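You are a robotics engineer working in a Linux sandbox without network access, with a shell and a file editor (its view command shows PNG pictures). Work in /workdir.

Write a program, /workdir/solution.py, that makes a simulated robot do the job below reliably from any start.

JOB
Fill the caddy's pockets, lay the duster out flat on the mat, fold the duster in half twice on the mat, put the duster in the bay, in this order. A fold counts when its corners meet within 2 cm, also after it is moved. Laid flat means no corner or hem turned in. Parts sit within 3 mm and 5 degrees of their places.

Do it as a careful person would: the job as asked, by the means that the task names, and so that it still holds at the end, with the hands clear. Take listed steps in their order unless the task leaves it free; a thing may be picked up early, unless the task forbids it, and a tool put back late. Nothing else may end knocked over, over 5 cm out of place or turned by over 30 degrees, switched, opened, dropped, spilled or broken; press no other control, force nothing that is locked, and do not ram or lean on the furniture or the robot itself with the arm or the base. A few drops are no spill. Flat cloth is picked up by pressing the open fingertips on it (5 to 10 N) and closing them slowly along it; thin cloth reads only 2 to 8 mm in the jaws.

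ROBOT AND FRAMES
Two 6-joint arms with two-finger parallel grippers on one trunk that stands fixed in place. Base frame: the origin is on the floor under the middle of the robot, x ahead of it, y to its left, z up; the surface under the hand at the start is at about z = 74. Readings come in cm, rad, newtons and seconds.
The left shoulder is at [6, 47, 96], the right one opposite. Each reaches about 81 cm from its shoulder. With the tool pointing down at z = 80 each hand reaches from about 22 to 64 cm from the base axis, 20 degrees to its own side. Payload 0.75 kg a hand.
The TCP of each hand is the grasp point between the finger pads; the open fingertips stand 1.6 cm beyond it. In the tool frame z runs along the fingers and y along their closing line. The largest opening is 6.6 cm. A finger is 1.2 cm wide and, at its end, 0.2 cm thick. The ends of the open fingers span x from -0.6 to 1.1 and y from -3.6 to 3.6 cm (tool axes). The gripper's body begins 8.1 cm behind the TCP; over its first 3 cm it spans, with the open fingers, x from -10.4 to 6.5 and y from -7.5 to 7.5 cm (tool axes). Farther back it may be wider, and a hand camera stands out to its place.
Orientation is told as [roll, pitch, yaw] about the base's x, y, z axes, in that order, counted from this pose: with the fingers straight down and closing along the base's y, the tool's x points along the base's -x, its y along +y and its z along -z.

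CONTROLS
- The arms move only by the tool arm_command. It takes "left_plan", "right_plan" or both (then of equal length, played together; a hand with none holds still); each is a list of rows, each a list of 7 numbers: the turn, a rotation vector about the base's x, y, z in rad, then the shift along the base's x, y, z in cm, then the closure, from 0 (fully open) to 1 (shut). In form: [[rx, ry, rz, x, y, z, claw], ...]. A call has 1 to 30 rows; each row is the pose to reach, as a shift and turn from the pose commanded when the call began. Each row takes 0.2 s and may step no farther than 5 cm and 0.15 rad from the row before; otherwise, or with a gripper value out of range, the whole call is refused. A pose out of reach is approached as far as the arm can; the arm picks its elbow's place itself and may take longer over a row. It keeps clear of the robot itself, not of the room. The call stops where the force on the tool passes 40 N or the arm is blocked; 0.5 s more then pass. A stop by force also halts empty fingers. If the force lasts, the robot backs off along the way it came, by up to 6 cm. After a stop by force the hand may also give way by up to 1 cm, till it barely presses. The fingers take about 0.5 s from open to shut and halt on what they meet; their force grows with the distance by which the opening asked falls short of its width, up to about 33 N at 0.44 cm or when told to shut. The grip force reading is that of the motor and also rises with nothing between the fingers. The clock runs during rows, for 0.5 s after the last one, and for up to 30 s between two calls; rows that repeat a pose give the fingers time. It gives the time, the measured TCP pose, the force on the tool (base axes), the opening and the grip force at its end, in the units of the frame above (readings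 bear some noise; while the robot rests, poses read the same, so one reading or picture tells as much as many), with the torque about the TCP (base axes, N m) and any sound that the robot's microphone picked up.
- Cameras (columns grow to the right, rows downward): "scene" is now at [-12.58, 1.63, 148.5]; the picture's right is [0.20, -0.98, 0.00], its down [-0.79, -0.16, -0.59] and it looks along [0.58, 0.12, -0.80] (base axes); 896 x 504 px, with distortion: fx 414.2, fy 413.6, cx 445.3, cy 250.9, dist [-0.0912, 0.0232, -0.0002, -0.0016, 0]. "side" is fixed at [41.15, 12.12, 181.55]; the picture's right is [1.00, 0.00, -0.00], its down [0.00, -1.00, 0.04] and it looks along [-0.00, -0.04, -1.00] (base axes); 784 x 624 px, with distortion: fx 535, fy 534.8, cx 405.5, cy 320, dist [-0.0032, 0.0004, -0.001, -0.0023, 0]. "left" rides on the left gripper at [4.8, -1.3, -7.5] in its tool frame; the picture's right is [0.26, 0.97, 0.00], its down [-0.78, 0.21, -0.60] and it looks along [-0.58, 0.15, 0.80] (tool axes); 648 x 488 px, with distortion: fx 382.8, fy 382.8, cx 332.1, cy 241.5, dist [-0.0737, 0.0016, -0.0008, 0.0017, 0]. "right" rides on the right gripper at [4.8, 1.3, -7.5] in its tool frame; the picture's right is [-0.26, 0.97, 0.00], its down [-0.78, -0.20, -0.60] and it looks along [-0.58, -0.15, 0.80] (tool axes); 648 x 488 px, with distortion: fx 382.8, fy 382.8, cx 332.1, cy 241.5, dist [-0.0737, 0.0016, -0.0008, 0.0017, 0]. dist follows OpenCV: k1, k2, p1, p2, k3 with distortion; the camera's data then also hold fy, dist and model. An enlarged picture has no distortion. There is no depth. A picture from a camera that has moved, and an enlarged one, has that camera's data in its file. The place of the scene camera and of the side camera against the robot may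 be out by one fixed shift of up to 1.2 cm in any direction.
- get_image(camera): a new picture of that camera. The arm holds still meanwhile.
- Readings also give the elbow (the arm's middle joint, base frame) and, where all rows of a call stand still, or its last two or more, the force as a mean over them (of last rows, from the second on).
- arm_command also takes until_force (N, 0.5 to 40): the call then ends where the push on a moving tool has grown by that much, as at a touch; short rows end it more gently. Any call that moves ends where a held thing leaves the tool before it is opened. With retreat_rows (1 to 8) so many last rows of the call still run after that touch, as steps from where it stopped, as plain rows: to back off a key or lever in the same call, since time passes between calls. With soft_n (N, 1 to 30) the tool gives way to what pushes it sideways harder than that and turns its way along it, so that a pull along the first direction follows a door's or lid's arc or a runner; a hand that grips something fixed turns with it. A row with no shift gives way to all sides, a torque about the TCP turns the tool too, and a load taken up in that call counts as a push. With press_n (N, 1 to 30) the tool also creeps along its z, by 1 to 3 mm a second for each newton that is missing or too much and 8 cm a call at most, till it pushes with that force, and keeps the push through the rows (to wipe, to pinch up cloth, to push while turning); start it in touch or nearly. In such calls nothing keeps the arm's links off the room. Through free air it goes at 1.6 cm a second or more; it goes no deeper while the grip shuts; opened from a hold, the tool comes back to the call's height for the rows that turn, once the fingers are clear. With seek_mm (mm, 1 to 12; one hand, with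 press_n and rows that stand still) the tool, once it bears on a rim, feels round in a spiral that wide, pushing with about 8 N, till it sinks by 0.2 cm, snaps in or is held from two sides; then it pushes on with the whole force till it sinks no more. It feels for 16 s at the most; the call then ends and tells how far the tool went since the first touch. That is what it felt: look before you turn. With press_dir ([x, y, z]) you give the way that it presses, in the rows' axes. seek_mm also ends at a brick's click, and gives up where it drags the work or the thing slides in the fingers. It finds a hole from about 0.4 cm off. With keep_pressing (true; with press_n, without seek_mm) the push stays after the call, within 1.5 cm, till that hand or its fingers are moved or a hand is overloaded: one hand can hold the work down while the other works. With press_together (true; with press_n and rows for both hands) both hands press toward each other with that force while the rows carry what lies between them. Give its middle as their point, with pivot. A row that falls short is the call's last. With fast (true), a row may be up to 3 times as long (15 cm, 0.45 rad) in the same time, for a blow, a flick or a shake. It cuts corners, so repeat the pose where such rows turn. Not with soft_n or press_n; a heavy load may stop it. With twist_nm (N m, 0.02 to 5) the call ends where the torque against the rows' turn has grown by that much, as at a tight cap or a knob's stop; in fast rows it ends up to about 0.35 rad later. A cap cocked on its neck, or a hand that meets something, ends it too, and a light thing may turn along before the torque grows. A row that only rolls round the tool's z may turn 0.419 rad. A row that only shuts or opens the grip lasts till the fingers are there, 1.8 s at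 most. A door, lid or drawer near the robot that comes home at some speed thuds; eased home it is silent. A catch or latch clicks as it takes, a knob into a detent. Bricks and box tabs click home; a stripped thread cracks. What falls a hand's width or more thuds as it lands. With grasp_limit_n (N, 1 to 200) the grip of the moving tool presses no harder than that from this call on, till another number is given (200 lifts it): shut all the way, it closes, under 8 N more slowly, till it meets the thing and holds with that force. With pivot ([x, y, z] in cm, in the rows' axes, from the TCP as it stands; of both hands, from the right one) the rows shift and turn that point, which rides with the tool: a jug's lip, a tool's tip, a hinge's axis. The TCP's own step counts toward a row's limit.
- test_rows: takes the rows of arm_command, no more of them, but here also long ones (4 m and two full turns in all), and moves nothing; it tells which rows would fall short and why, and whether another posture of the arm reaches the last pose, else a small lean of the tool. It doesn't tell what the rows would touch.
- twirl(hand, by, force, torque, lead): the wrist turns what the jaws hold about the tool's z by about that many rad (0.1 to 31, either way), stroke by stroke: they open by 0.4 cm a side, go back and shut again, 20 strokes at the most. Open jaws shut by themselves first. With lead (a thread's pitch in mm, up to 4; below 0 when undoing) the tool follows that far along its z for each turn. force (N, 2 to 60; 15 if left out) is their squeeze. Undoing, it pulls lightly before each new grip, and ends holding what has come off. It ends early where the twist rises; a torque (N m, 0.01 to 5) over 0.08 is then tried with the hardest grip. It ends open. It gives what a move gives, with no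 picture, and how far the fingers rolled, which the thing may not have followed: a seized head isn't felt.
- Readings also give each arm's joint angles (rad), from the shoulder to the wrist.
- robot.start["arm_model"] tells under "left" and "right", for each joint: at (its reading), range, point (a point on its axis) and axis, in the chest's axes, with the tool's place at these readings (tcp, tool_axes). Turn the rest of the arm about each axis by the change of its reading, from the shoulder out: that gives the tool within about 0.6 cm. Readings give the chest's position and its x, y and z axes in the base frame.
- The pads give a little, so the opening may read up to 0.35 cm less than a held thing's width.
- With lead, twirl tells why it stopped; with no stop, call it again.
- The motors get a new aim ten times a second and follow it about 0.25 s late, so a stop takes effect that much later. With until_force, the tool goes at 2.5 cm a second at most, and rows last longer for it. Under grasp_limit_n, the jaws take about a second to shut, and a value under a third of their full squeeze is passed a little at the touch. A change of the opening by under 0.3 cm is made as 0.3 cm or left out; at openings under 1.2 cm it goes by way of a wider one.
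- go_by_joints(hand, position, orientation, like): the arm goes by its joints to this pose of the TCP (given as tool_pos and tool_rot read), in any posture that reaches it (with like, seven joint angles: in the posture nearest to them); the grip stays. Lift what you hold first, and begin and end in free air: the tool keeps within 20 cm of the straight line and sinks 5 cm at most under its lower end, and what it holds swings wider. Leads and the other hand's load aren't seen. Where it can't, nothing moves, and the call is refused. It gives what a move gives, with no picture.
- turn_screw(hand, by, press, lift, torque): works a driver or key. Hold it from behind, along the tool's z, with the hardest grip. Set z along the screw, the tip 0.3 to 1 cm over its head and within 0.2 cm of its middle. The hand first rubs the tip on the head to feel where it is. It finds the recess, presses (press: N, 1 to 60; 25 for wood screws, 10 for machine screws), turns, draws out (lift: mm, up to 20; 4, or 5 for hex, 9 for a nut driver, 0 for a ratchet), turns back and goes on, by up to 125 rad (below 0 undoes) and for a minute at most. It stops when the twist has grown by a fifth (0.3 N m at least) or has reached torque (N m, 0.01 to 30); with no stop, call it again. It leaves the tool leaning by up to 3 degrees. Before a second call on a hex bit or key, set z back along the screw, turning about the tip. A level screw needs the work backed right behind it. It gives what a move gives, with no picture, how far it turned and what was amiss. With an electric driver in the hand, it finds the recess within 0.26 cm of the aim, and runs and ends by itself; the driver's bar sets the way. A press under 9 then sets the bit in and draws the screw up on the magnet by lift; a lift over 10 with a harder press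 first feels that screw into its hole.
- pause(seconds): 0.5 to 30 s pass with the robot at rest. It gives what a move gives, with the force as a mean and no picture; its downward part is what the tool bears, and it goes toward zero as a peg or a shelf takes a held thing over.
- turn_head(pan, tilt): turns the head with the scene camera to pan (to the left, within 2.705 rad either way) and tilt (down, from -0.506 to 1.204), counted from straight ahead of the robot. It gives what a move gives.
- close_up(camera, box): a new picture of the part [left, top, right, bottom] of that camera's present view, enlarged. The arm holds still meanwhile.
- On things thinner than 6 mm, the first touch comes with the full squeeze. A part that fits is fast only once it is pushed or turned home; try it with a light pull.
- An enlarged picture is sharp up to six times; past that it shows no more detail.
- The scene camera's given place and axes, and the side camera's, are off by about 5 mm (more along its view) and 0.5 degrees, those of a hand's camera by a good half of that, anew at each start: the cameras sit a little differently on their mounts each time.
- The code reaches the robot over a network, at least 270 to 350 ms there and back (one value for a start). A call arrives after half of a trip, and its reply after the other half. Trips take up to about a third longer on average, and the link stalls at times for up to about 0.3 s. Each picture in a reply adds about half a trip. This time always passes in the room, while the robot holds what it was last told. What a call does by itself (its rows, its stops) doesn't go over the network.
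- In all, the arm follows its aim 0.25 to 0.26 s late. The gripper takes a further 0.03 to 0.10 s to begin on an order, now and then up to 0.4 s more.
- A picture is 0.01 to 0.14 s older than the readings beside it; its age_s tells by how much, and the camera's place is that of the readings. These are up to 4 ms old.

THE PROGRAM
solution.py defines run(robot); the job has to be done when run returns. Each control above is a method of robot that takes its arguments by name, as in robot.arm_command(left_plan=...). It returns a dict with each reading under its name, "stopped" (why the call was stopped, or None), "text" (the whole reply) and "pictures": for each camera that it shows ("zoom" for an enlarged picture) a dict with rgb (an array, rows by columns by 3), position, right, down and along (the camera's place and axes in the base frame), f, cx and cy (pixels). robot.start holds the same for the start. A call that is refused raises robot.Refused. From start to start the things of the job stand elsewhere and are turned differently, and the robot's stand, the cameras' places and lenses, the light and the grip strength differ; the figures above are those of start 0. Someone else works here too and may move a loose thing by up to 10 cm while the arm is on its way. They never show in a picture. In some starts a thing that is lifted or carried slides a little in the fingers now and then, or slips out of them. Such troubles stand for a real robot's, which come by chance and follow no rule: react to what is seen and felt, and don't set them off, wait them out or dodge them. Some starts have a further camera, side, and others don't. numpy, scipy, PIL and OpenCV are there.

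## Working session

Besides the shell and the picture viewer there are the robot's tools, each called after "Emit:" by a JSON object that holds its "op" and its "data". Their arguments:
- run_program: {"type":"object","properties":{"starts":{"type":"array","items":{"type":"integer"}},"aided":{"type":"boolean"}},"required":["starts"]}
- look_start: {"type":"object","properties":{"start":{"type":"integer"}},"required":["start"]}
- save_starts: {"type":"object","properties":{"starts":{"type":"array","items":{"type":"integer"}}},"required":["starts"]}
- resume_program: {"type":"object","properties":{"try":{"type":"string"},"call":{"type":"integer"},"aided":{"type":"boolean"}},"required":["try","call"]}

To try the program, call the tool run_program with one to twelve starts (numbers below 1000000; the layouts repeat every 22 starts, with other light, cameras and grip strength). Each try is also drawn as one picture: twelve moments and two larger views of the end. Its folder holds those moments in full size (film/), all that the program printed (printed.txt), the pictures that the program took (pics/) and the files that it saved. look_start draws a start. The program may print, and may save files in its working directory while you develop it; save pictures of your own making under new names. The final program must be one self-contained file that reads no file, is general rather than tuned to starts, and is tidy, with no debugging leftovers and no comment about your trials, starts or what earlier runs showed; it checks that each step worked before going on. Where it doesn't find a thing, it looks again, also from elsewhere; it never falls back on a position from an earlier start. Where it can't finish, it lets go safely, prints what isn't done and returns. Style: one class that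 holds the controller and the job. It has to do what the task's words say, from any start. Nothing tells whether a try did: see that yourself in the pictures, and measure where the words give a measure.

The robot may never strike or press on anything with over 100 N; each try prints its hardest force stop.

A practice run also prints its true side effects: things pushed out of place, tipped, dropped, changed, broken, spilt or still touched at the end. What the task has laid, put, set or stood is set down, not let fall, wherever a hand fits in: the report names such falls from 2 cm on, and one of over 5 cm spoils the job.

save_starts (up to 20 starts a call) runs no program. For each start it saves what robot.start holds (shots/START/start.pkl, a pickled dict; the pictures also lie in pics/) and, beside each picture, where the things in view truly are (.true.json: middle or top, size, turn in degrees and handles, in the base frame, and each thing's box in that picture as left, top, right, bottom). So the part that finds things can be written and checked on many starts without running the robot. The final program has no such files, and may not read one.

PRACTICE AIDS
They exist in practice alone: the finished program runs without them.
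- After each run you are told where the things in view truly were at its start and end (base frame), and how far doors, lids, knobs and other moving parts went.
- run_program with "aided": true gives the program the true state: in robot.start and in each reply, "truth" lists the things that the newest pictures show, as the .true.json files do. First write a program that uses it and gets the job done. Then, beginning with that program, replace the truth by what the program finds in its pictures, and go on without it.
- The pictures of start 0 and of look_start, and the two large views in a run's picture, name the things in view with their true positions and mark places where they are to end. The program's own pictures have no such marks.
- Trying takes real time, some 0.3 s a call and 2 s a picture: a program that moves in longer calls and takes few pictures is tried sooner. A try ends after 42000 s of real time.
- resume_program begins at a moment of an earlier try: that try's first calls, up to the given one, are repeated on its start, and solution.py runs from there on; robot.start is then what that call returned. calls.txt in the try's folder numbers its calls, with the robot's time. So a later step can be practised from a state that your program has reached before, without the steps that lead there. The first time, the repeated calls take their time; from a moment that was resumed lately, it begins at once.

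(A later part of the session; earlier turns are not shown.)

```bash
cd /workdir; for d in runs/098_start*; do echo == $d; grep -h -E "  strip|ER4|RESULT|SCOOP|ER1 (fold1|held)" $d/log.txt | cut -c1-200 ; done | head -260
```

```text
== runs/098_start0
[262|p50|t595|r2373] ER1 fold1    [  0.0   0.2 -0.7] [ -0.8  -0.4 -0.8] top 1.8
[262|p50|t595|r2373]   strip 0.9 (True, True)
[274|p51|t623|r2519] ER1 held     [  0.0   0.1 -0.6] [ -0.1  -0.4 -1.3] top 4.3
[276|p52|t629|r2561] ER4 hang     max 4.8 top 18.2 [  1.3   1.7 -0.5] [  2.3   2.7 -0.2] [  3.6   3.0  0.8] | z 2.7 l tip [  0.9  -1.0 -13.7] r0.61 o0.32
[282|p53|t637|r2656] ER4 laid     max 8.8 top 2.4 [  5.9   3.7  0.0] [  6.8   3.8  0.0] [  8.3   2.7  0.2] | z 0.1 l tip [ -2.4   9.5 -0.5] r0.89 o0.38
[285|p54|t644|r2684] ER4 fold2    max 8.8 top 2.4 [  5.8   3.7  0.0] [  6.8   3.9  0.0] [  8.3   2.8  0.3] | z 0.1
[383|p61|t878|r3814] ER1 fold1    [  0.9   2.4 -2.2] [  1.9   1.7 -1.1] top 2.3
[383|p61|t878|r3814]   strip 2.6 (False, False)
[425|p65|t974|r4142] ER1 fold1    [ -2.4   2.2 -0.5] [  0.0   1.5 -0.5] top 3.0
[425|p65|t974|r4142]   strip 3.3 (False, True)
== runs/098_start1
[407|p54|t950|r4304] ER1 fold1    [  0.3   0.3 -0.3] [ -0.6  -0.2 -0.1] top 1.5
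[407|p54|t950|r4304]   strip 0.6 (True, True)
[421|p55|t980|r4442] ER1 held     [  0.3   0.4 -0.3] [ -1.2  -1.4 -0.3] top 6.4
[423|p56|t986|r4490] ER4 hang     max 4.7 top 18.8 [ -0.8   2.4 -1.7] [  0.8   2.5  2.1] [  0.6   3.2  2.7] | z 2.7 l tip [  3.5  -0.5 -13.6] r0.59 o0.30
[429|p57|t994|r4577] ER4 laid     max 4.4 top 4.7 [ -2.2   2.6  0.0] [ -0.1  -0.8  0.6] [ -0.5  -1.3  1.1] | z 0.1 l tip [  5.4  12.2 -0.5] r0.74 o0.32
[432|p58|t1001|r4597] ER4 fold2    max 4.6 top 2.2 [ -2.2   2.6  0.0] [ -0.2  -0.9  0.7] [ -0.4  -1.5  1.1] | z 0.1
[438|p59|t1018|r4647] ER4 drawn2   max 4.7 top 2.2 [ -2.2   2.7  0.0] [ -0.3  -0.8  0.8] [ -0.5  -1.5  1.1] | z 0.1
[571|p76|t1341|r6151] ER1 fold1    [  0.1   0.2 -0.8] [ -2.3  -0.1  0.4] top 2.6
[571|p76|t1341|r6151]   strip 2.3 (True, True)
[583|p77|t1369|r6304] ER1 held     [  0.3   0.4 -1.1] [ -1.6  -0.2  0.6] top 5.1
[585|p78|t1375|r6345] ER4 hang     max 3.5 top 19.2 [ -1.1   1.5 -0.1] [  0.9   2.5  0.1] [  1.0   3.2  0.9] | z 4.9 l tip [  4.8  -1.0 -11.6] r0.61 o0.34
[591|p79|t1383|r6419] ER4 laid     max 2.0 top 3.3 [ -1.4   0.7 -0.2] [  0.4   0.6  0.3] [  0.1   0.4  1.1] | z 0.4 l tip [  6.3  10.3 -0.5] r0.75 o0.35
[595|p80|t1392|r6445] ER4 fold2    max 2.1 top 2.1 [ -1.4   0.6 -0.2] [  0.4   0.6  0.3] [  0.2   0.2  1.1] | z 0.4
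[601|p81|t1408|r6544] ER4 drawn2   max 2.0 top 2.4 [ -1.3   0.7 -0.3] [  0.4   0.6  0.3] [ -0.0   0.2  1.1] | z 0.5
[618|p89|t1440|r6694] SCOOP 5.0 True
[619|p90|t1440|r6698] ER4 scoop    max 1.7 top 3.8 [ -1.3   0.8 -0.2] [  0.3   0.7  0.3] [ -0.6  -0.5  0.7] | z 0.4 r tip [  8.7  10.3 -0.5] r0.03 o0.42
[630|p91|t1464|r6832] ER4 bay      max 5.9 top 4.1 [ -1.5   0.5 -0.3] [ -0.1   0.6  0.2] [ -4.9  -2.8  0.7] | z 0.9
[631|p92|t1464|r6834] ER4 end      max 5.9 top 4.1 [ -1.5   0.5 -0.3] [ -0.1   0.6  0.2] [ -4.9  -2.8  0.7] | z 0.9
[631|p92|t1464|r6834] RESULT True mat 2.0 bay 5.9
== runs/098_start10
[393|p52|t933|r4424] ER1 fold1    [ -4.5   1.6  0.6] [  0.9  -0.1 -1.6] top 2.1
[393|p52|t933|r4424]   strip 4.8 (False, True)
[436|p56|t1054|r4935] ER1 fold1    [ -0.1  -0.5 -0.1] [  1.0  -1.1 -1.5] top 1.6
[436|p56|t1054|r4935]   strip 1.5 (True, True)
[448|p57|t1086|r5129] ER1 held     [  0.2  -0.1 -0.1] [  1.1  -1.2 -1.4] top 5.3
[450|p58|t1090|r5172] ER4 hang     max 4.7 top 18.0 [  1.8   1.7 -1.8] [  1.9   2.4  2.2] [  2.6   2.3  2.8] | z 2.4 r tip [  2.1  -0.7 -13.8] r0.58 o0.36
[456|p59|t1099|r5273] ER4 laid     max 4.6 top 2.9 [  1.0   3.3  0.0] [  1.9  -0.1  1.0] [  2.7  -0.9  0.7] | z 0.1 r tip [  3.0  11.7 -0.6] r0.85 o0.39
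[459|p60|t1106|r5308] ER4 fold2    max 4.7 top 2.8 [  1.0   3.3  0.0] [  1.9  -0.2  1.1] [  2.7  -1.0  0.6] | z 0.1
== runs/098_start12
[359|p53|t802|r3721] ER1 fold1    [  0.4  -0.3 -0.8] [ -0.1  -1.0 -0.8] top 2.0
[359|p53|t802|r3721]   strip 1.0 (True, True)
[371|p54|t830|r3879] ER1 held     [  0.4   0.1 -0.8] [  0.4  -0.7 -0.9] top 5.6
[373|p55|t836|r3909] ER4 hang     max 4.8 top 19.2 [  1.3   0.0 -1.1] [  2.7   2.2 -1.1] [  3.0   3.7  0.2] | z 3.8 l tip [  0.9  -0.1 -12.9] r0.60 o0.34
[379|p56|t844|r3953] ER4 laid     max 3.2 top 3.7 [ -1.6   2.7  0.3] [ -1.0   3.0  0.6] [ -0.6   2.1  0.9] | z 0.1 l tip [  5.1  11.2 -1.2] r0.63 o0.34
[382|p57|t851|r3968] ER4 fold2    max 3.2 top 2.7 [ -1.6   2.7  0.3] [ -1.0   3.0  0.6] [ -0.5   2.0  0.8] | z 0.1
[388|p58|t869|r4015] ER4 drawn2   max 3.1 top 2.7 [ -1.8   2.5  0.4] [ -1.1   2.8  0.7] [ -0.6   1.8  0.9] | z 0.1
[408|p66|t932|r4255] SCOOP 5.0 True
[409|p67|t932|r4258] ER4 scoop    max 3.2 top 4.0 [ -1.5   2.7  0.2] [ -0.9   3.0  0.5] [  0.8   0.6  0.6] | z 0.2 r tip [  5.6  10.3 -1.4] r0.03 o0.38
[420|p68|t956|r4356] ER4 bay      max 6.4 top 2.6 [ -0.9   2.6  0.3] [ -0.2   2.5  0.5] [  2.6  -2.5  1.9] | z 0.6
[425|p71|t964|r4370] ER4 end      max 6.4 top 2.6 [ -0.9   2.6  0.3] [ -0.2   2.5  0.5] [  2.6  -2.5  1.9] | z 0.6
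[425|p71|t964|r4370] RESULT False mat 3.1 bay 6.4
[532|p80|t1196|r5733] ER1 fold1    [  0.4   0.0 -0.2] [ -0.5  -0.8  0.1] top 1.0
[532|p80|t1196|r5733]   strip 0.9 (True, True)
[545|p81|t1232|r5897] ER1 held     [  0.2   0.4 -0.2] [ -0.3   0.2 -0.2] top 5.0
[547|p82|t1237|r5953] ER4 hang     max 3.0 top 18.8 [  0.1   1.0  0.2] [  0.8   1.3 -0.1] [  1.9   2.2  0.9] | z 3.1 l tip [  2.1  -0.9 -13.5] r0.61 o0.38
[553|p83|t1246|r6047] ER4 laid     max 4.5 top 3.7 [  1.1   3.2  0.0] [  2.3   3.8  0.0] [  2.6   3.5  1.2] | z 0.1 l tip [  3.1   8.7 -1.3] r0.64 o0.38
[556|p84|t1253|r6079] ER4 fold2    max 4.4 top 2.5 [  1.1   3.2  0.0] [  2.3   3.8  0.0] [  2.6   3.4  1.0] | z 0.1
[562|p85|t1270|r6141] ER4 drawn2   max 4.3 top 1.9 [  1.2   3.1  0.0] [  2.3   3.5  0.0] [  2.6   3.2  1.2] | z 0.1
== runs/098_start13
[204|p42|t431|r1802] ER1 fold1    [  0.9  -0.6 -1.6] [ -1.0  -1.2 -0.4] top 2.5
[204|p42|t431|r1802]   strip 1.6 (False, True)
[233|p44|t522|r2262] ER1 held     [ -0.9   1.9 -1.5] [ -0.2  -1.0 -0.5] top 6.9
[235|p45|t526|r2317] ER4 hang     max 4.3 top 19.7 [  0.9   0.5  0.1] [  1.2   2.4 -0.1] [  2.1   2.9  2.4] | z 4.5 r tip [  2.7  -0.4 -11.7] r0.58 o0.31
[241|p46|t534|r2384] ER4 laid     max 2.4 top 4.3 [  0.7   0.4  0.0] [ -0.2   0.8  0.4] [  0.5  -1.2  1.6] | z 0.1 r tip [  4.0  11.2 -0.6] r0.85 o0.34
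[244|p47|t541|r2403] ER4 fold2    max 2.3 top 4.1 [  0.7   0.5  0.0] [ -0.3   0.9  0.4] [  0.6  -0.8  1.6] | z 0.1
[265|p55|t579|r2524] SCOOP 5.0 False
[266|p56|t579|r2527] ER4 scoop    max 2.9 top 4.1 [  0.7   0.5  0.0] [ -0.1   1.0  0.4] [  1.1  -1.3  1.7] | z 0.1
[267|p57|t579|r2528] ER4 noscoop  max 2.9 top 4.1 [  0.7   0.5  0.0] [ -0.1   1.0  0.4] [  1.1  -1.3  1.7] | z 0.1
[274|p58|t600|r2693] SCOOP 5.6 True
[275|p59|t600|r2697] ER4 scoop    max 3.0 top 6.1 [  0.8   0.4  0.0] [  0.2   0.8  0.3] [  1.6  -1.3  1.9] | z 0.1 r tip [  3.1  10.8 -1.6] r0.04 o0.29
[285|p60|t622|r2834] ER4 bay      max 4.1 top 4.9 [  1.0  -0.5  0.0] [  1.0  -0.4  0.6] [  2.0  -2.9  2.0] | z 0.5
[290|p63|t632|r2855] ER4 end      max 4.1 top 4.9 [  1.0  -0.5  0.0] [  1.0  -0.4  0.6] [  2.0  -2.9  2.0] | z 0.5
[290|p63|t632|r2855] RESULT True mat 2.3 bay 4.1
[429|p76|t957|r4470] ER1 fold1    [  2.0   0.8  0.0] [  2.4   0.9 -0.2] top 2.2
[429|p76|t957|r4470]   strip 2.6 (True, True)
[441|p77|t984|r4567] ER1 held     [  1.7   0.9  0.0] [  2.4   0.8  0.0] top 4.9
[443|p78|t989|r4586] ER4 hang     max 3.2 top 18.8 [  0.7   0.8  0.0] [  1.2   1.9 -0.1] [ -0.8   3.0  0.9] | z 2.9 r tip [  4.3  -1.1 -13.7] r0.57 o0.43
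[449|p79|t997|r4625] ER4 laid     max 2.1 top 2.4 [ -0.2   0.8  0.9] [ -0.0   1.3  1.2] [ -1.8   0.6  0.9] | z 0.1 r tip [  6.2  12.5 -0.3] r0.84 o0.43
[452|p80|t1004|r4642] ER4 fold2    max 2.0 top 2.2 [ -0.2   0.8  0.9] [  0.1   1.3  1.2] [ -1.7   0.5  0.8] | z 0.1
[469|p88|t1034|r4716] SCOOP 5.0 True
[470|p89|t1034|r4719] ER4 scoop    max 2.3 top 3.9 [ -0.1   0.8  0.8] [  0.2   1.3  1.1] [ -1.5  -0.1  0.6] | z 0.1 r tip [  7.1  11.1 -1.6] r0.04 o0.36
[480|p90|t1056|r4796] ER4 bay      max 2.5 top 2.5 [ -0.2   0.4  0.8] [ -0.1   0.8  1.1] [ -1.5  -1.2  0.6] | z 0.5
[485|p93|t1066|r4811] ER4 end      max 2.5 top 2.5 [ -0.2   0.4  0.8] [ -0.1   0.8  1.1] [ -1.5  -1.2  0.6] | z 0.5
[485|p93|t1066|r4811] RESULT True mat 2.0 bay 2.5
== runs/098_start14
[310|p44|t706|r3149] ER1 fold1    [  0.4   0.4 -0.2] [  2.2  -1.3 -0.2] top 3.0
[310|p44|t706|r3149]   strip 2.6 (False, True)
[553|p58|t1255|r5855] ER1 fold1    [  0.4  -0.4 -0.1] [ -1.0  -0.3 -0.5] top 2.1
[553|p58|t1255|r5855]   strip 1.0 (False, True)
[568|p59|t1305|r6140] ER1 held     [ -0.8   2.2 -0.1] [ -0.5  -0.8 -0.4] top 6.7
[570|p60|t1310|r6183] ER4 hang     max 5.1 top 18.8 [  0.4   1.1 -1.8] [  1.2   3.3 -1.7] [  2.6   4.3  1.0] | z 4.1 r tip [  1.6  -1.6 -12.4] r0.65 o0.28
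[576|p61|t1319|r6274] ER4 laid     max 5.0 top 3.3 [  1.3   1.7  0.0] [  1.2   4.0  2.8] [  3.3   1.9  1.2] | z 0.1 r tip [  1.5   9.7 -1.0] r0.84 o0.28
[579|p62|t1326|r6295] ER4 fold2    max 5.0 top 3.3 [  1.3   1.7  0.0] [  1.1   4.0  2.8] [  3.3   2.0  1.2] | z 0.1
== runs/098_start16
[360|p54|t758|r3286] ER1 fold1    [  0.7  -0.7  0.0] [  0.9  -0.4 -0.2] top 1.5
[360|p54|t758|r3286]   strip 1.0 (True, True)
[374|p55|t799|r3523] ER1 held     [ -0.2   0.2 -0.1] [  1.2  -0.4 -0.2] top 5.9
[376|p56|t803|r3549] ER4 hang     max 3.8 top 18.6 [  1.4   0.4 -0.6] [  2.0   2.3 -0.2] [  3.0   2.3  0.9] | z 2.8 r tip [  1.3  -0.2 -12.6] r0.56 o0.34
[382|p57|t811|r3612] ER4 laid     max 2.1 top 3.2 [  1.3   0.8  0.1] [  1.0   0.9  0.2] [  2.1  -0.2  0.3] | z 0.1 r tip [  3.0  12.2 -0.8] r0.85 o0.36
[386|p58|t820|r3638] ER4 fold2    max 2.1 top 2.7 [  1.3   0.8  0.1] [  1.0   0.9  0.2] [  2.1  -0.2  0.3] | z 0.1
[407|p66|t861|r3769] SCOOP 5.0 False
[408|p67|t861|r3770] ER4 scoop    max 4.4 top 2.7 [  1.3   0.7  0.1] [  1.1   0.9  0.2] [  3.8  -2.2  0.0] | z 0.1
[409|p68|t861|r3772] ER4 noscoop  max 4.4 top 2.7 [  1.3   0.7  0.1] [  1.1   0.9  0.2] [  3.8  -2.2  0.0] | z 0.1
[415|p69|t875|r3824] SCOOP 5.6 True
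[416|p70|t875|r3827] ER4 scoop    max 4.5 top 4.0 [  1.4   0.6  0.2] [  1.3   0.8  0.3] [  3.7  -2.5  0.0] | z 0.1 r tip [  3.8  12.3 -1.5] r0.03 o1.03
[426|p71|t896|r3901] ER4 bay      max 5.4 top 3.4 [  1.3   0.6  0.7] [  1.2   0.6  1.4] [  4.0  -3.6 -0.3] | z 0.8
[438|p74|t922|r3958] ER4 bay      max 5.4 top 3.4 [  1.4   0.6  0.3] [  1.3   0.8  0.5] [  4.0  -3.6 -0.1] | z 0.6
[443|p77|t933|r3973] ER4 end      max 5.4 top 3.4 [  1.4   0.6  0.3] [  1.3   0.8  0.5] [  4.0  -3.6 -0.1] | z 0.6
[443|p77|t933|r3973] RESULT True mat 2.1 bay 5.4
[580|p86|t1236|r5532] ER1 fold1    [ -0.3  -0.6 -0.2] [  0.9  -1.0 -1.1] top 1.6
[580|p86|t1236|r5532]   strip 1.3 (True, True)
[592|p87|t1269|r5694] ER1 held     [ -0.4   1.0 -0.5] [  0.9  -0.9 -1.3] top 6.1
[594|p88|t1273|r5724] ER4 hang     max 3.7 top 17.5 [  1.9   1.4 -1.0] [  0.2   3.5 -0.9] [  1.3   3.2  1.1] | z 2.2 r tip [  1.1  -0.6 -12.8] r0.56 o0.29
[600|p89|t1282|r5773] ER4 laid     max 3.5 top 3.2 [  2.0   2.7  0.0] [ -0.4   3.4  0.7] [  1.5   1.4  1.2] | z 0.1 r tip [  2.1  11.0 -0.7] r0.85 o0.29
[603|p90|t1289|r5795] ER4 fold2    max 3.4 top 2.5 [  2.0   2.6  0.0] [ -0.4   3.3  0.7] [  1.5   1.4  1.3] | z 0.1
[674|p102|t1456|r6686] ER1 fold1    [ -0.1   0.3 -0.1] [  1.0  -0.6 -1.2] top 1.9
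[674|p102|t1456|r6686]   strip 1.2 (True, True)
[689|p103|t1503|r7078] ER1 held     [ -0.1   0.3 -0.2] [  0.8  -0.9 -1.2] top 4.9
[691|p104|t1507|r7112] ER4 hang     max 3.6 top 17.4 [  1.4   1.0 -1.0] [  1.7   2.9 -1.2] [  2.5   2.5  0.0] | z 2.3 r tip [  2.8  -2.0 -12.9] r0.56 o0.40
[697|p105|t1516|r7167] ER4 laid     max 4.3 top 2.8 [  2.0   2.8  0.0] [  2.3   3.5  0.5] [  3.6   2.3  0.5] | z 0.1 r tip [  2.7  10.8 -0.5] r0.85 o0.42
[700|p106|t1523|r7192] ER4 fold2    max 4.3 top 2.5 [  2.0   2.8  0.0] [  2.3   3.5  0.5] [  3.6   2.3  0.4] | z 0.1
== runs/098_start19
[230|p43|t527|r2363] ER1 fold1    [  0.5   0.2 -0.2] [  0.3   0.3 -0.5] top 1.1
[230|p43|t527|r2363]   strip 0.5 (True, True)
[287|p48|t674|r3136] ER1 fold1    [ -1.0   1.0  0.0] [  0.7   0.7 -0.6] top 3.4
[287|p48|t674|r3136]   strip 1.4 (False, True)
[314|p50|t745|r3455] ER1 held     [ -0.5   0.5 -0.1] [  0.8  -0.1 -0.6] top 8.6
[316|p51|t749|r3488] ER4 hang     max 3.7 top 21.9 [  0.6   1.4 -0.4] [ -1.7   3.2  0.7] [ -0.8   2.6  2.0] | z 5.3 r tip [  2.8   0.8 -11.1] r0.58 o0.31
[322|p52|t758|r3554] ER4 laid     max 3.9 top 5.6 [ -1.2   1.3  0.2] [ -3.7   1.2  0.1] [ -2.7  -0.2  0.5] | z 0.1 r tip [  5.2   9.9 -1.0] r0.86 o0.34
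[325|p53|t765|r3576] ER4 fold2    max 4.0 top 2.2 [ -1.2   1.5  0.2] [ -3.7   1.5  0.1] [ -2.6   0.1  0.4] | z 0.1
[456|p69|t1072|r4827] ER1 fold1    [  0.1   0.2 -0.7] [ -0.2  -0.1 -0.1] top 1.3
[456|p69|t1072|r4827]   strip 0.2 (True, True)
[471|p70|t1140|r5304] ER1 held     [ -0.8   0.7 -0.3] [  0.0   0.0 -0.2] top 6.0
[473|p71|t1144|r5347] ER4 hang     max 5.4 top 17.8 [  0.7   1.1 -0.2] [  0.4   3.6  0.4] [  1.6   4.7  2.1] | z 2.3 r tip [  2.8  -1.5 -12.8] r0.56 o0.39
[479|p72|t1153|r5437] ER4 laid     max 2.1 top 3.4 [  0.6   0.4  0.1] [ -1.0   0.5  0.8] [  0.2  -1.1  1.4] | z 0.1 r tip [  4.5  12.3 -0.6] r0.85 o0.45
[482|p73|t1160|r5462] ER4 fold2    max 2.1 top 3.1 [  0.6   0.3  0.1] [ -1.0   0.5  0.8] [  0.2  -1.1  1.4] | z 0.1
[500|p81|t1205|r5635] SCOOP 5.0 True
[501|p82|t1205|r5644] ER4 scoop    max 3.3 top 4.6 [  0.6   0.3  0.1] [ -1.0   0.5  0.8] [  0.6  -2.4  1.3] | z 0.1 r tip [  6.1  11.7 -1.9] r0.04 o0.31
[511|p83|t1227|r5812] ER4 bay      max 4.5 top 4.0 [  0.4   0.1  0.1] [ -1.1   0.2  0.8] [  1.2  -3.7  1.1] | z 0.5
[523|p86|t1255|r5897] ER4 bay      max 4.5 top 4.0 [  0.4   0.0  0.1] [ -1.1   0.2  0.8] [  1.1  -3.7  1.1] | z 0.5
[528|p89|t1266|r5922] ER4 end      max 4.5 top 4.0 [  0.4   0.0  0.1] [ -1.1   0.2  0.8] [  1.1  -3.7  1.1] | z 0.5
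[528|p89|t1266|r5922] RESULT True mat 2.1 bay 4.5
== runs/098_start5
[232|p45|t526|r2261] ER1 fold1    [ -0.1  -0.4 -0.2] [ -0.3  -0.7 -0.4] top 1.0
[232|p45|t526|r2261]   strip 0.8 (True, True)
[588|p65|t1412|r7149] ER1 fold1    [ -0.8  -0.2 -0.2] [ -0.2   0.2 -0.1] top 1.7
[588|p65|t1412|r7149]   strip 0.8 (True, True)
[615|p67|t1481|r7466] ER1 held     [ -0.5   1.6  0.1] [ -1.4  -1.9 -0.1] top 7.5
[617|p68|t1487|r7533] ER4 hang     max 6.4 top 21.2 [  2.0   4.8 -1.3] [  2.9   4.7 -1.2] [  3.1   5.5  0.9] | z 5.8 l tip [  1.2  -2.7 -10.7] r0.61 o0.31
[623|p69|t1496|r7627] ER4 laid     max 10.5 top 4.9 [  8.0   5.5  0.4] [  8.9   5.6  0.6] [  9.4   3.5  0.6] | z 0.1 l tip [ -4.7   6.8 -0.8] r0.75 o0.34
[626|p70|t1503|r7672] ER4 fold2    max 10.4 top 3.4 [  8.0   5.5  0.4] [  8.8   5.5  0.7] [  9.4   3.6  0.6] | z 0.1
[632|p71|t1520|r7772] ER4 drawn2   max 10.5 top 3.1 [  8.2   5.2  0.4] [  9.0   5.3  0.7] [  9.5   3.4  0.6] | z 0.1
== runs/098_start6
[286|p46|t654|r3090] ER1 fold1    [ -0.2   1.6 -0.1] [  2.3   0.9 -0.2] top 2.8
[286|p46|t654|r3090]   strip 2.5 (False, True)
[380|p53|t875|r4116] ER1 fold1    [ -0.6   1.4  0.0] [  0.6   0.4 -0.1] top 1.7
[380|p53|t875|r4116]   strip 1.5 (True, True)
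[395|p54|t938|r4461] ER1 held     [ -0.6   0.8 -0.1] [  0.3  -0.7 -0.2] top 7.0
[397|p55|t944|r4507] ER4 hang     max 3.5 top 19.6 [ -1.4   2.5 -1.1] [ -0.8   2.7 -0.2] [  0.3   3.3  1.0] | z 4.4 l tip [  2.3  -1.2 -12.2] r0.60 o0.31
[403|p56|t953|r4565] ER4 laid     max 2.7 top 4.2 [ -0.3   0.6  0.0] [  1.1   2.5  0.3] [  1.9   1.5  0.3] | z 0.1 l tip [  1.1   9.9 -1.2] r0.62 o0.31
[406|p57|t961|r4584] ER4 fold2    max 2.8 top 2.9 [ -0.2   0.6  0.0] [  1.2   2.5  0.2] [  2.0   1.6  0.2] | z 0.1
[412|p58|t978|r4630] ER4 drawn2   max 2.8 top 2.5 [ -0.1   0.6  0.0] [  1.5   2.4  0.2] [  2.3   1.2  0.2] | z 0.1
[430|p66|t1021|r4769] SCOOP 5.0 True
[431|p67|t1021|r4772] ER4 scoop    max 3.7 top 3.7 [ -0.0   0.2  0.0] [  1.3   2.5  0.4] [  3.7   0.0  0.0] | z 0.1 r tip [  0.0  11.1 -1.1] r0.04 o0.31
[442|p68|t1045|r4853] ER4 bay      max 4.3 top 3.9 [  2.2   1.2  0.0] [  2.2   1.2  0.9] [  3.9  -1.7  0.0] | z 0.5
[447|p71|t1056|r4872] ER4 end      max 4.3 top 3.9 [  2.2   1.2  0.0] [  2.2   1.2  0.9] [  3.9  -1.7  0.0] | z 0.5
[447|p71|t1056|r4872] RESULT True mat 2.8 bay 4.3
[621|p83|t1450|r7338] ER1 fold1    [  2.1   1.8  0.3] [ -0.0   0.2 -0.9] top 2.3
[621|p83|t1450|r7338]   strip 2.8 (True, True)
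[635|p84|t1494|r7655] ER1 held     [  1.7   1.9  0.1] [ -0.0   0.2 -0.7] top 4.4
[637|p85|t1499|r7719] ER4 hang     max 5.2 top 18.1 [  0.1   1.9 -0.2] [  0.6   4.1 -0.4] [ -2.0   4.7  0.7] | z 3.3 l tip [  5.0  -1.6 -13.2] r0.61 o0.31
[643|p86|t1508|r7795] ER4 laid     max 2.9 top 3.2 [ -0.0   0.5  0.0] [  0.3   1.4  1.2] [ -2.5   0.6  0.8] | z 0.1 l tip [  6.3  11.8 -1.4] r0.63 o0.31
[646|p87|t1516|r7816] ER4 fold2    max 2.8 top 3.2 [ -0.0   0.6  0.0] [  0.3   1.4  1.1] [ -2.4   0.7  0.8] | z 0.1
[652|p88|t1533|r7870] ER4 drawn2   max 2.9 top 2.4 [ -0.0   0.5  0.0] [  0.2   1.4  1.1] [ -2.5   0.5  0.8] | z 0.1
== runs/098_start8
== runs/098_start9
[206|p42|t424|r1773] ER1 fold1    [ -0.0  -0.8 -0.5] [ -3.8  -0.7  0.0] top 3.2
[206|p42|t424|r1773]   strip 3.9 (False, True)
[257|p47|t534|r2249] ER1 fold1    [ -0.5   0.7 -0.1] [  0.9  -0.4 -0.1] top 1.4
[257|p47|t534|r2249]   strip 1.0 (True, True)
[269|p48|t561|r2379] ER1 held     [ -0.3   2.4 -0.3] [  0.5  -2.2 -0.2] top 5.2
[271|p49|t566|r2404] ER4 hang     max 3.5 top 17.7 [ -0.2   0.9 -2.9] [  0.4   1.7 -2.4] [ -0.1   3.2 -0.2] | z 4.1 r tip [  4.1  -1.3 -10.9] r0.56 o0.29
[277|p50|t574|r2470] ER4 laid     max 2.8 top 3.0 [ -1.6   1.1  0.0] [  0.3   2.8  0.0] [ -1.1   1.1  0.9] | z 0.1 r tip [  5.4  10.3 -0.3] r0.85 o0.32
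[280|p51|t581|r2494] ER4 fold2    max 2.8 top 3.0 [ -1.6   1.1  0.0] [  0.3   2.8  0.0] [ -0.8   1.2  1.0] | z 0.1
[298|p59|t618|r2685] SCOOP 5.0 True
[299|p60|t618|r2690] ER4 scoop    max 2.8 top 4.7 [ -1.6   1.2  0.0] [  0.5   2.8  0.0] [ -0.5   1.2  1.0] | z 0.1 r tip [  5.8   9.0 -1.5] r0.03 o0.42
[309|p61|t638|r2809] ER4 bay      max 2.8 top 3.3 [  1.0   1.9  0.0] [  1.2   1.7  0.0] [  1.4  -0.8  0.6] | z 0.5
[314|p64|t648|r2829] ER4 end      max 2.8 top 3.3 [  1.0   1.9  0.0] [  1.2   1.7  0.0] [  1.4  -0.8  0.6] | z 0.5
[314|p64|t648|r2829] RESULT True mat 2.8 bay 2.8
[408|p73|t857|r3852] ER1 fold1    [  0.2  -2.2  0.0] [ -2.5  -1.4  0.3] top 2.1
[408|p73|t857|r3852]   strip 2.9 (False, True)
[512|p80|t1074|r4775] ER1 fold1    [  1.8   0.5 -2.1] [  0.5   0.1 -0.1] top 2.2
[512|p80|t1074|r4775]   strip 1.9 (True, True)
[527|p81|t1131|r5063] ER1 held     [  1.6   0.8 -2.1] [  0.4  -0.2 -0.5] top 6.6
[529|p82|t1135|r5114] ER4 hang     max 6.9 top 18.3 [  0.4   2.4 -0.9] [  0.6   4.2 -0.6] [ -1.8   6.6  1.0] | z 3.6 r tip [  3.6  -2.3 -11.4] r0.56 o0.32
[535|p83|t1143|r5190] ER4 laid     max 3.4 top 3.3 [ -0.7   1.3  0.0] [ -0.9   1.5  0.0] [ -2.3   0.5  2.4] | z 0.1 r tip [  4.8  10.8 -0.9] r0.85 o0.36
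[538|p84|t1150|r5223] ER4 fold2    max 3.3 top 3.0 [ -0.5   1.3  0.0] [ -0.7   1.4  0.1] [ -2.2   0.4  2.4] | z 0.1
[555|p92|t1180|r5352] SCOOP 5.0 True
[556|p93|t1180|r5357] ER4 scoop    max 3.6 top 4.3 [ -0.5   1.2  0.0] [ -0.7   1.3  0.1] [ -2.5  -0.7  2.3] | z 0.1 r tip [  4.0  12.4 -1.7] r0.03 o0.38
[566|p94|t1200|r5469] ER4 bay      max 4.9 top 3.7 [ -0.2   1.1  0.3] [ -1.3   1.3  0.4] [ -4.3  -0.5  2.4] | z 0.5
[571|p97|t1210|r5488] ER4 end      max 4.9 top 3.7 [ -0.2   1.1  0.3] [ -1.3   1.3  0.4] [ -4.3  -0.5  2.4] | z 0.5
[571|p97|t1210|r5488] RESULT True mat 3.3 bay 4.9
[699|p108|t1497|r7315] ER1 fold1    [  0.4  -0.5 -0.4] [ -1.3  -0.8  0.5] top 1.8
[699|p108|t1497|r7315]   strip 1.5 (False, True)
[712|p109|t1530|r7540] ER1 held     [  0.4  -0.1 -0.4] [ -0.7  -0.8  0.4] top 5.7
[714|p110|t1534|r7578] ER4 hang     max 6.3 top 17.6 [ -1.5  -0.9 -1.7] [  2.4  -0.3  1.8] [  2.1   2.3  2.4] | z 2.2 r tip [  3.7   1.2 -13.0] r0.56 o0.38
[720|p111|t1543|r7677] ER4 laid     max 4.7 top 3.5 [ -2.0   2.2 -0.3] [  1.4  -1.1 -0.4] [  1.5  -1.0 -0.1] | z 0.8 r tip [  4.2  12.5 -0.3] r0.85 o0.38
[723|p112|t1549|r7708] ER4 fold2    max 4.6 top 2.8 [ -2.0   2.2 -0.3] [  1.3  -1.0 -0.4] [  1.3  -0.8 -0.1] | z 0.9
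```

```bash
cd /workdir; ls dev | tr '\n' ' '; echo; ls *.md dev/*.md 2>/dev/null; grep -l -i "scoop" runs/*/log.txt | tr '\n' ' '; echo; for d in $(grep -l "ER4 bay" runs/*/log.txt | grep -v 098_); do echo == $d; grep -h -E "ER4|SCOOP" $d | cut -c1-190 | tail -14; done | tail -150
```

```text
__pycache__ all.py b_044.py build.py byv.py cal.pkl cl.py cl2.py cl3.py corner.py crep.py dbg.py e1.py e2.py ear.py ed.py f1tab.py f_044.py f_052.py f_078.py f_089.py f_old.py fake.py full.py g1.py g2.py h1.py job.py job_050.py job_052.py last.py lib.py mk.py multi.py nf.py pa.py pick.py pk.py ps.py pv.py pv2.py q1.py q10.py q11.py q2.py q3.py q4.py q5.py q6.py q7.py q8.py q9.py r1.py r10.py r2.py r3.py r4.py r5.py r6.py r7.py r8.py r9.py rep.py sel.py sf.py sheet.py show.sh smoke.py src_093 src_095 src_096 src_096a src_098 st2.py states.py t1.py t10.py t11.py t12.py t13.py t14.py t15.py t16.py t17.py t18.py t19.py t2.py t20.py t21.py t22.py t23.py t24.py t25.py t26.py t27.py t28.py t29.py t3.py t30.py t31.py t32.py t4.py t40.py t41.py t42.py t43.py t44.py t45.py t46.py t47.py t48.py t49.py t5.py t50.py t51.py t52.py t53.py t6.py t7.py t8.py t9.py tipdata.py u1.py u2.py u2_old.py u3.py v1.py v2.py vis0.py w1.py w2.py w3.py w4.py w5.py w6.py w7.py w8.py w9.py x1.py x2.py x3.py x4.py y1.py z1.py z2.py z3.py z4.py 
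runs/015_start13/log.txt runs/018_start13/log.txt runs/019_start13/log.txt runs/044_start16/log.txt runs/044_start20/log.txt runs/047_start10/log.txt runs/047_start19/log.txt runs/050_start8/log.txt runs/050_start9/log.txt runs/052_start0/log.txt runs/052_start1/log.txt runs/052_start10/log.txt runs/052_start16/log.txt runs/052_start3/log.txt runs/052_start5/log.txt runs/052_start8/log.txt runs/052_start9/log.txt runs/062_start9/log.txt runs/063_start9/log.txt runs/077_start9/log.txt runs/078_start9/log.txt runs/080_start0/log.txt runs/080_start14/log.txt runs/095_start14/log.txt runs/095_start6/log.txt runs/096_start8/log.txt runs/096_start9/log.txt runs/098_start1/log.txt runs/098_start12/log.txt runs/098_start13/log.txt runs/098_start16/log.txt runs/098_start19/log.txt runs/098_start6/log.txt runs/098_start9/log.txt 
== runs/096_start8/log.txt
[351|p56|t770|r3639] ER4 F11      max 1.8 top 3.3 [ -0.9   1.1 -0.3] [ -0.6   1.1  0.7] [ -1.2   0.6  1.2] | z 0.4 tip [  5.9  10.8 -0.9] r0.85 o0.30
[357|p57|t782|r3789] ER4 F02      max 2.4 top 5.5 [ -1.2   1.4 -0.5] [ -1.4   1.9  0.2] [ -1.8   1.4  0.8] | z 0.6 tip [  7.0   9.7 -2.2] r0.59 o0.30
[364|p58|t796|r3945] ER4 F-2      max 1.9 top 3.8 [ -1.1   0.7 -0.1] [ -0.9   0.7  0.5] [ -1.5   0.2  1.1] | z 0.2 tip [  2.5  12.0 -1.2] r0.78 o0.30
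[367|p59|t803|r3968] ER4 fold2    max 1.9 top 3.4 [ -1.1   0.7 -0.1] [ -0.9   0.7  0.5] [ -1.4   0.2  1.2] | z 0.2
[385|p64|t849|r4147] SCOOP False
[386|p65|t849|r4149] ER4 scoop    max 1.7 top 3.0 [ -1.0   0.7 -0.1] [ -0.7   0.7  0.6] [ -1.2   0.3  1.1] | z 0.2
[387|p66|t849|r4151] ER4 noscoop  max 1.7 top 3.0 [ -1.0   0.7 -0.1] [ -0.7   0.7  0.6] [ -1.2   0.3  1.1] | z 0.2
[393|p67|t869|r4238] SCOOP True
[394|p68|t869|r4244] ER4 scoop    max 1.7 top 3.1 [ -1.0   0.8 -0.1] [ -0.7   0.9  0.6] [ -1.2   0.5  1.1] | z 0.2 tip [  3.0  12.9 -1.0] r0.03 o0.38
[396|p69|t873|r4289] ER4 led0.1   max 1.8 top 8.4 [ -0.8   1.0 -0.1] [ -0.5   1.2  0.3] [ -1.2   1.0  0.9] | z 0.2 tip [  5.0  10.1 -6.6] r0.08 o0.38
[401|p70|t880|r4394] ER4 B0.1/1   max 2.1 top 3.7 [ -0.6   1.0 -0.1] [ -0.5   1.1  0.8] [ -1.2   1.0  1.4] | z 0.6 tip [  7.6  11.3 -1.2] r0.10 o0.38
[409|p71|t897|r4591] ER4 B0.6/2   max 1.8 top 3.1 [ -0.4   0.8  0.0] [  0.2   0.7  0.7] [ -0.8   0.6  1.5] | z 0.5 tip [  7.4  11.4 -1.3] r0.60 o0.38
[415|p72|t910|r4626] ER4 bay      max 1.8 top 2.1 [ -0.4   0.8  0.0] [  0.2   0.7  0.7] [ -0.8   0.7  1.5] | z 0.5
[416|p73|t910|r4628] ER4 end      max 1.8 top 2.1 [ -0.4   0.8  0.0] [  0.2   0.7  0.7] [ -0.8   0.7  1.5] | z 0.5
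== runs/096_start9/log.txt
[262|p50|t531|r2259] ER4 F01      max 3.6 top 4.2 [  0.2   1.2  0.2] [ -2.4   2.0  0.7] [  1.0   1.2  0.0] | z 0.1 tip [  2.3  11.1 -1.1] r0.60 o0.32
[269|p51|t544|r2391] ER4 F12      max 2.3 top 3.4 [  0.1   0.9  0.2] [ -1.5   1.8  0.1] [ -0.3   1.1  0.5] | z 0.1 tip [  3.3  11.4 -0.4] r0.85 o0.32
[276|p52|t558|r2517] ER4 F+2      max 2.0 top 4.0 [  0.3   0.6  0.2] [ -1.2   1.6  0.1] [  0.0   0.9  0.5] | z 0.1 tip [  5.3  10.8 -1.2] r0.69 o0.32
[280|p53|t567|r2547] ER4 fold2    max 2.0 top 3.6 [  0.3   0.6  0.2] [ -1.2   1.6  0.2] [ -0.1   0.9  0.5] | z 0.1
[298|p58|t604|r2679] SCOOP False
[299|p59|t604|r2681] ER4 scoop    max 2.0 top 3.4 [  0.2   0.6  0.2] [ -1.1   1.7  0.1] [  0.2   0.4  0.5] | z 0.1
[300|p60|t604|r2683] ER4 noscoop  max 2.0 top 3.4 [  0.2   0.6  0.2] [ -1.1   1.7  0.1] [  0.2   0.4  0.5] | z 0.1
[306|p61|t617|r2738] SCOOP True
[307|p62|t617|r2741] ER4 scoop    max 2.1 top 3.7 [  0.2   0.7  0.3] [ -1.2   1.7  0.1] [  0.2   0.4  0.5] | z 0.1 tip [  3.5  13.0 -1.7] r0.03 o0.32
[309|p63|t620|r2764] ER4 led0.6   max 5.2 top 7.5 [  0.2   0.7  0.3] [ -1.0   1.8  0.3] [  2.9  -1.7  0.0] | z 0.1 tip [  3.4  11.6 -6.2] r0.59 o0.27
[314|p64|t627|r2812] ER4 B0.6/1   max 6.0 top 3.1 [  0.2   0.8  0.2] [ -0.9   1.4  0.4] [  3.4  -2.8 -0.1] | z 0.6 tip [  3.2  14.1 -1.1] r0.60 o0.34
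[322|p65|t642|r2921] ER4 B0.1/2   max 5.6 top 4.1 [  0.4   1.2  0.2] [ -0.8   1.9  0.3] [  3.7  -1.4  0.0] | z 0.5 tip [  3.9  11.9 -1.4] r0.10 o0.23
[327|p66|t653|r2952] ER4 bay      max 5.7 top 3.9 [  0.4   1.2  0.3] [ -0.8   1.9  0.4] [  3.8  -1.4  0.0] | z 0.5
[328|p67|t653|r2954] ER4 end      max 5.7 top 3.9 [  0.4   1.2  0.3] [ -0.8   1.9  0.4] [  3.8  -1.4  0.0] | z 0.5
```

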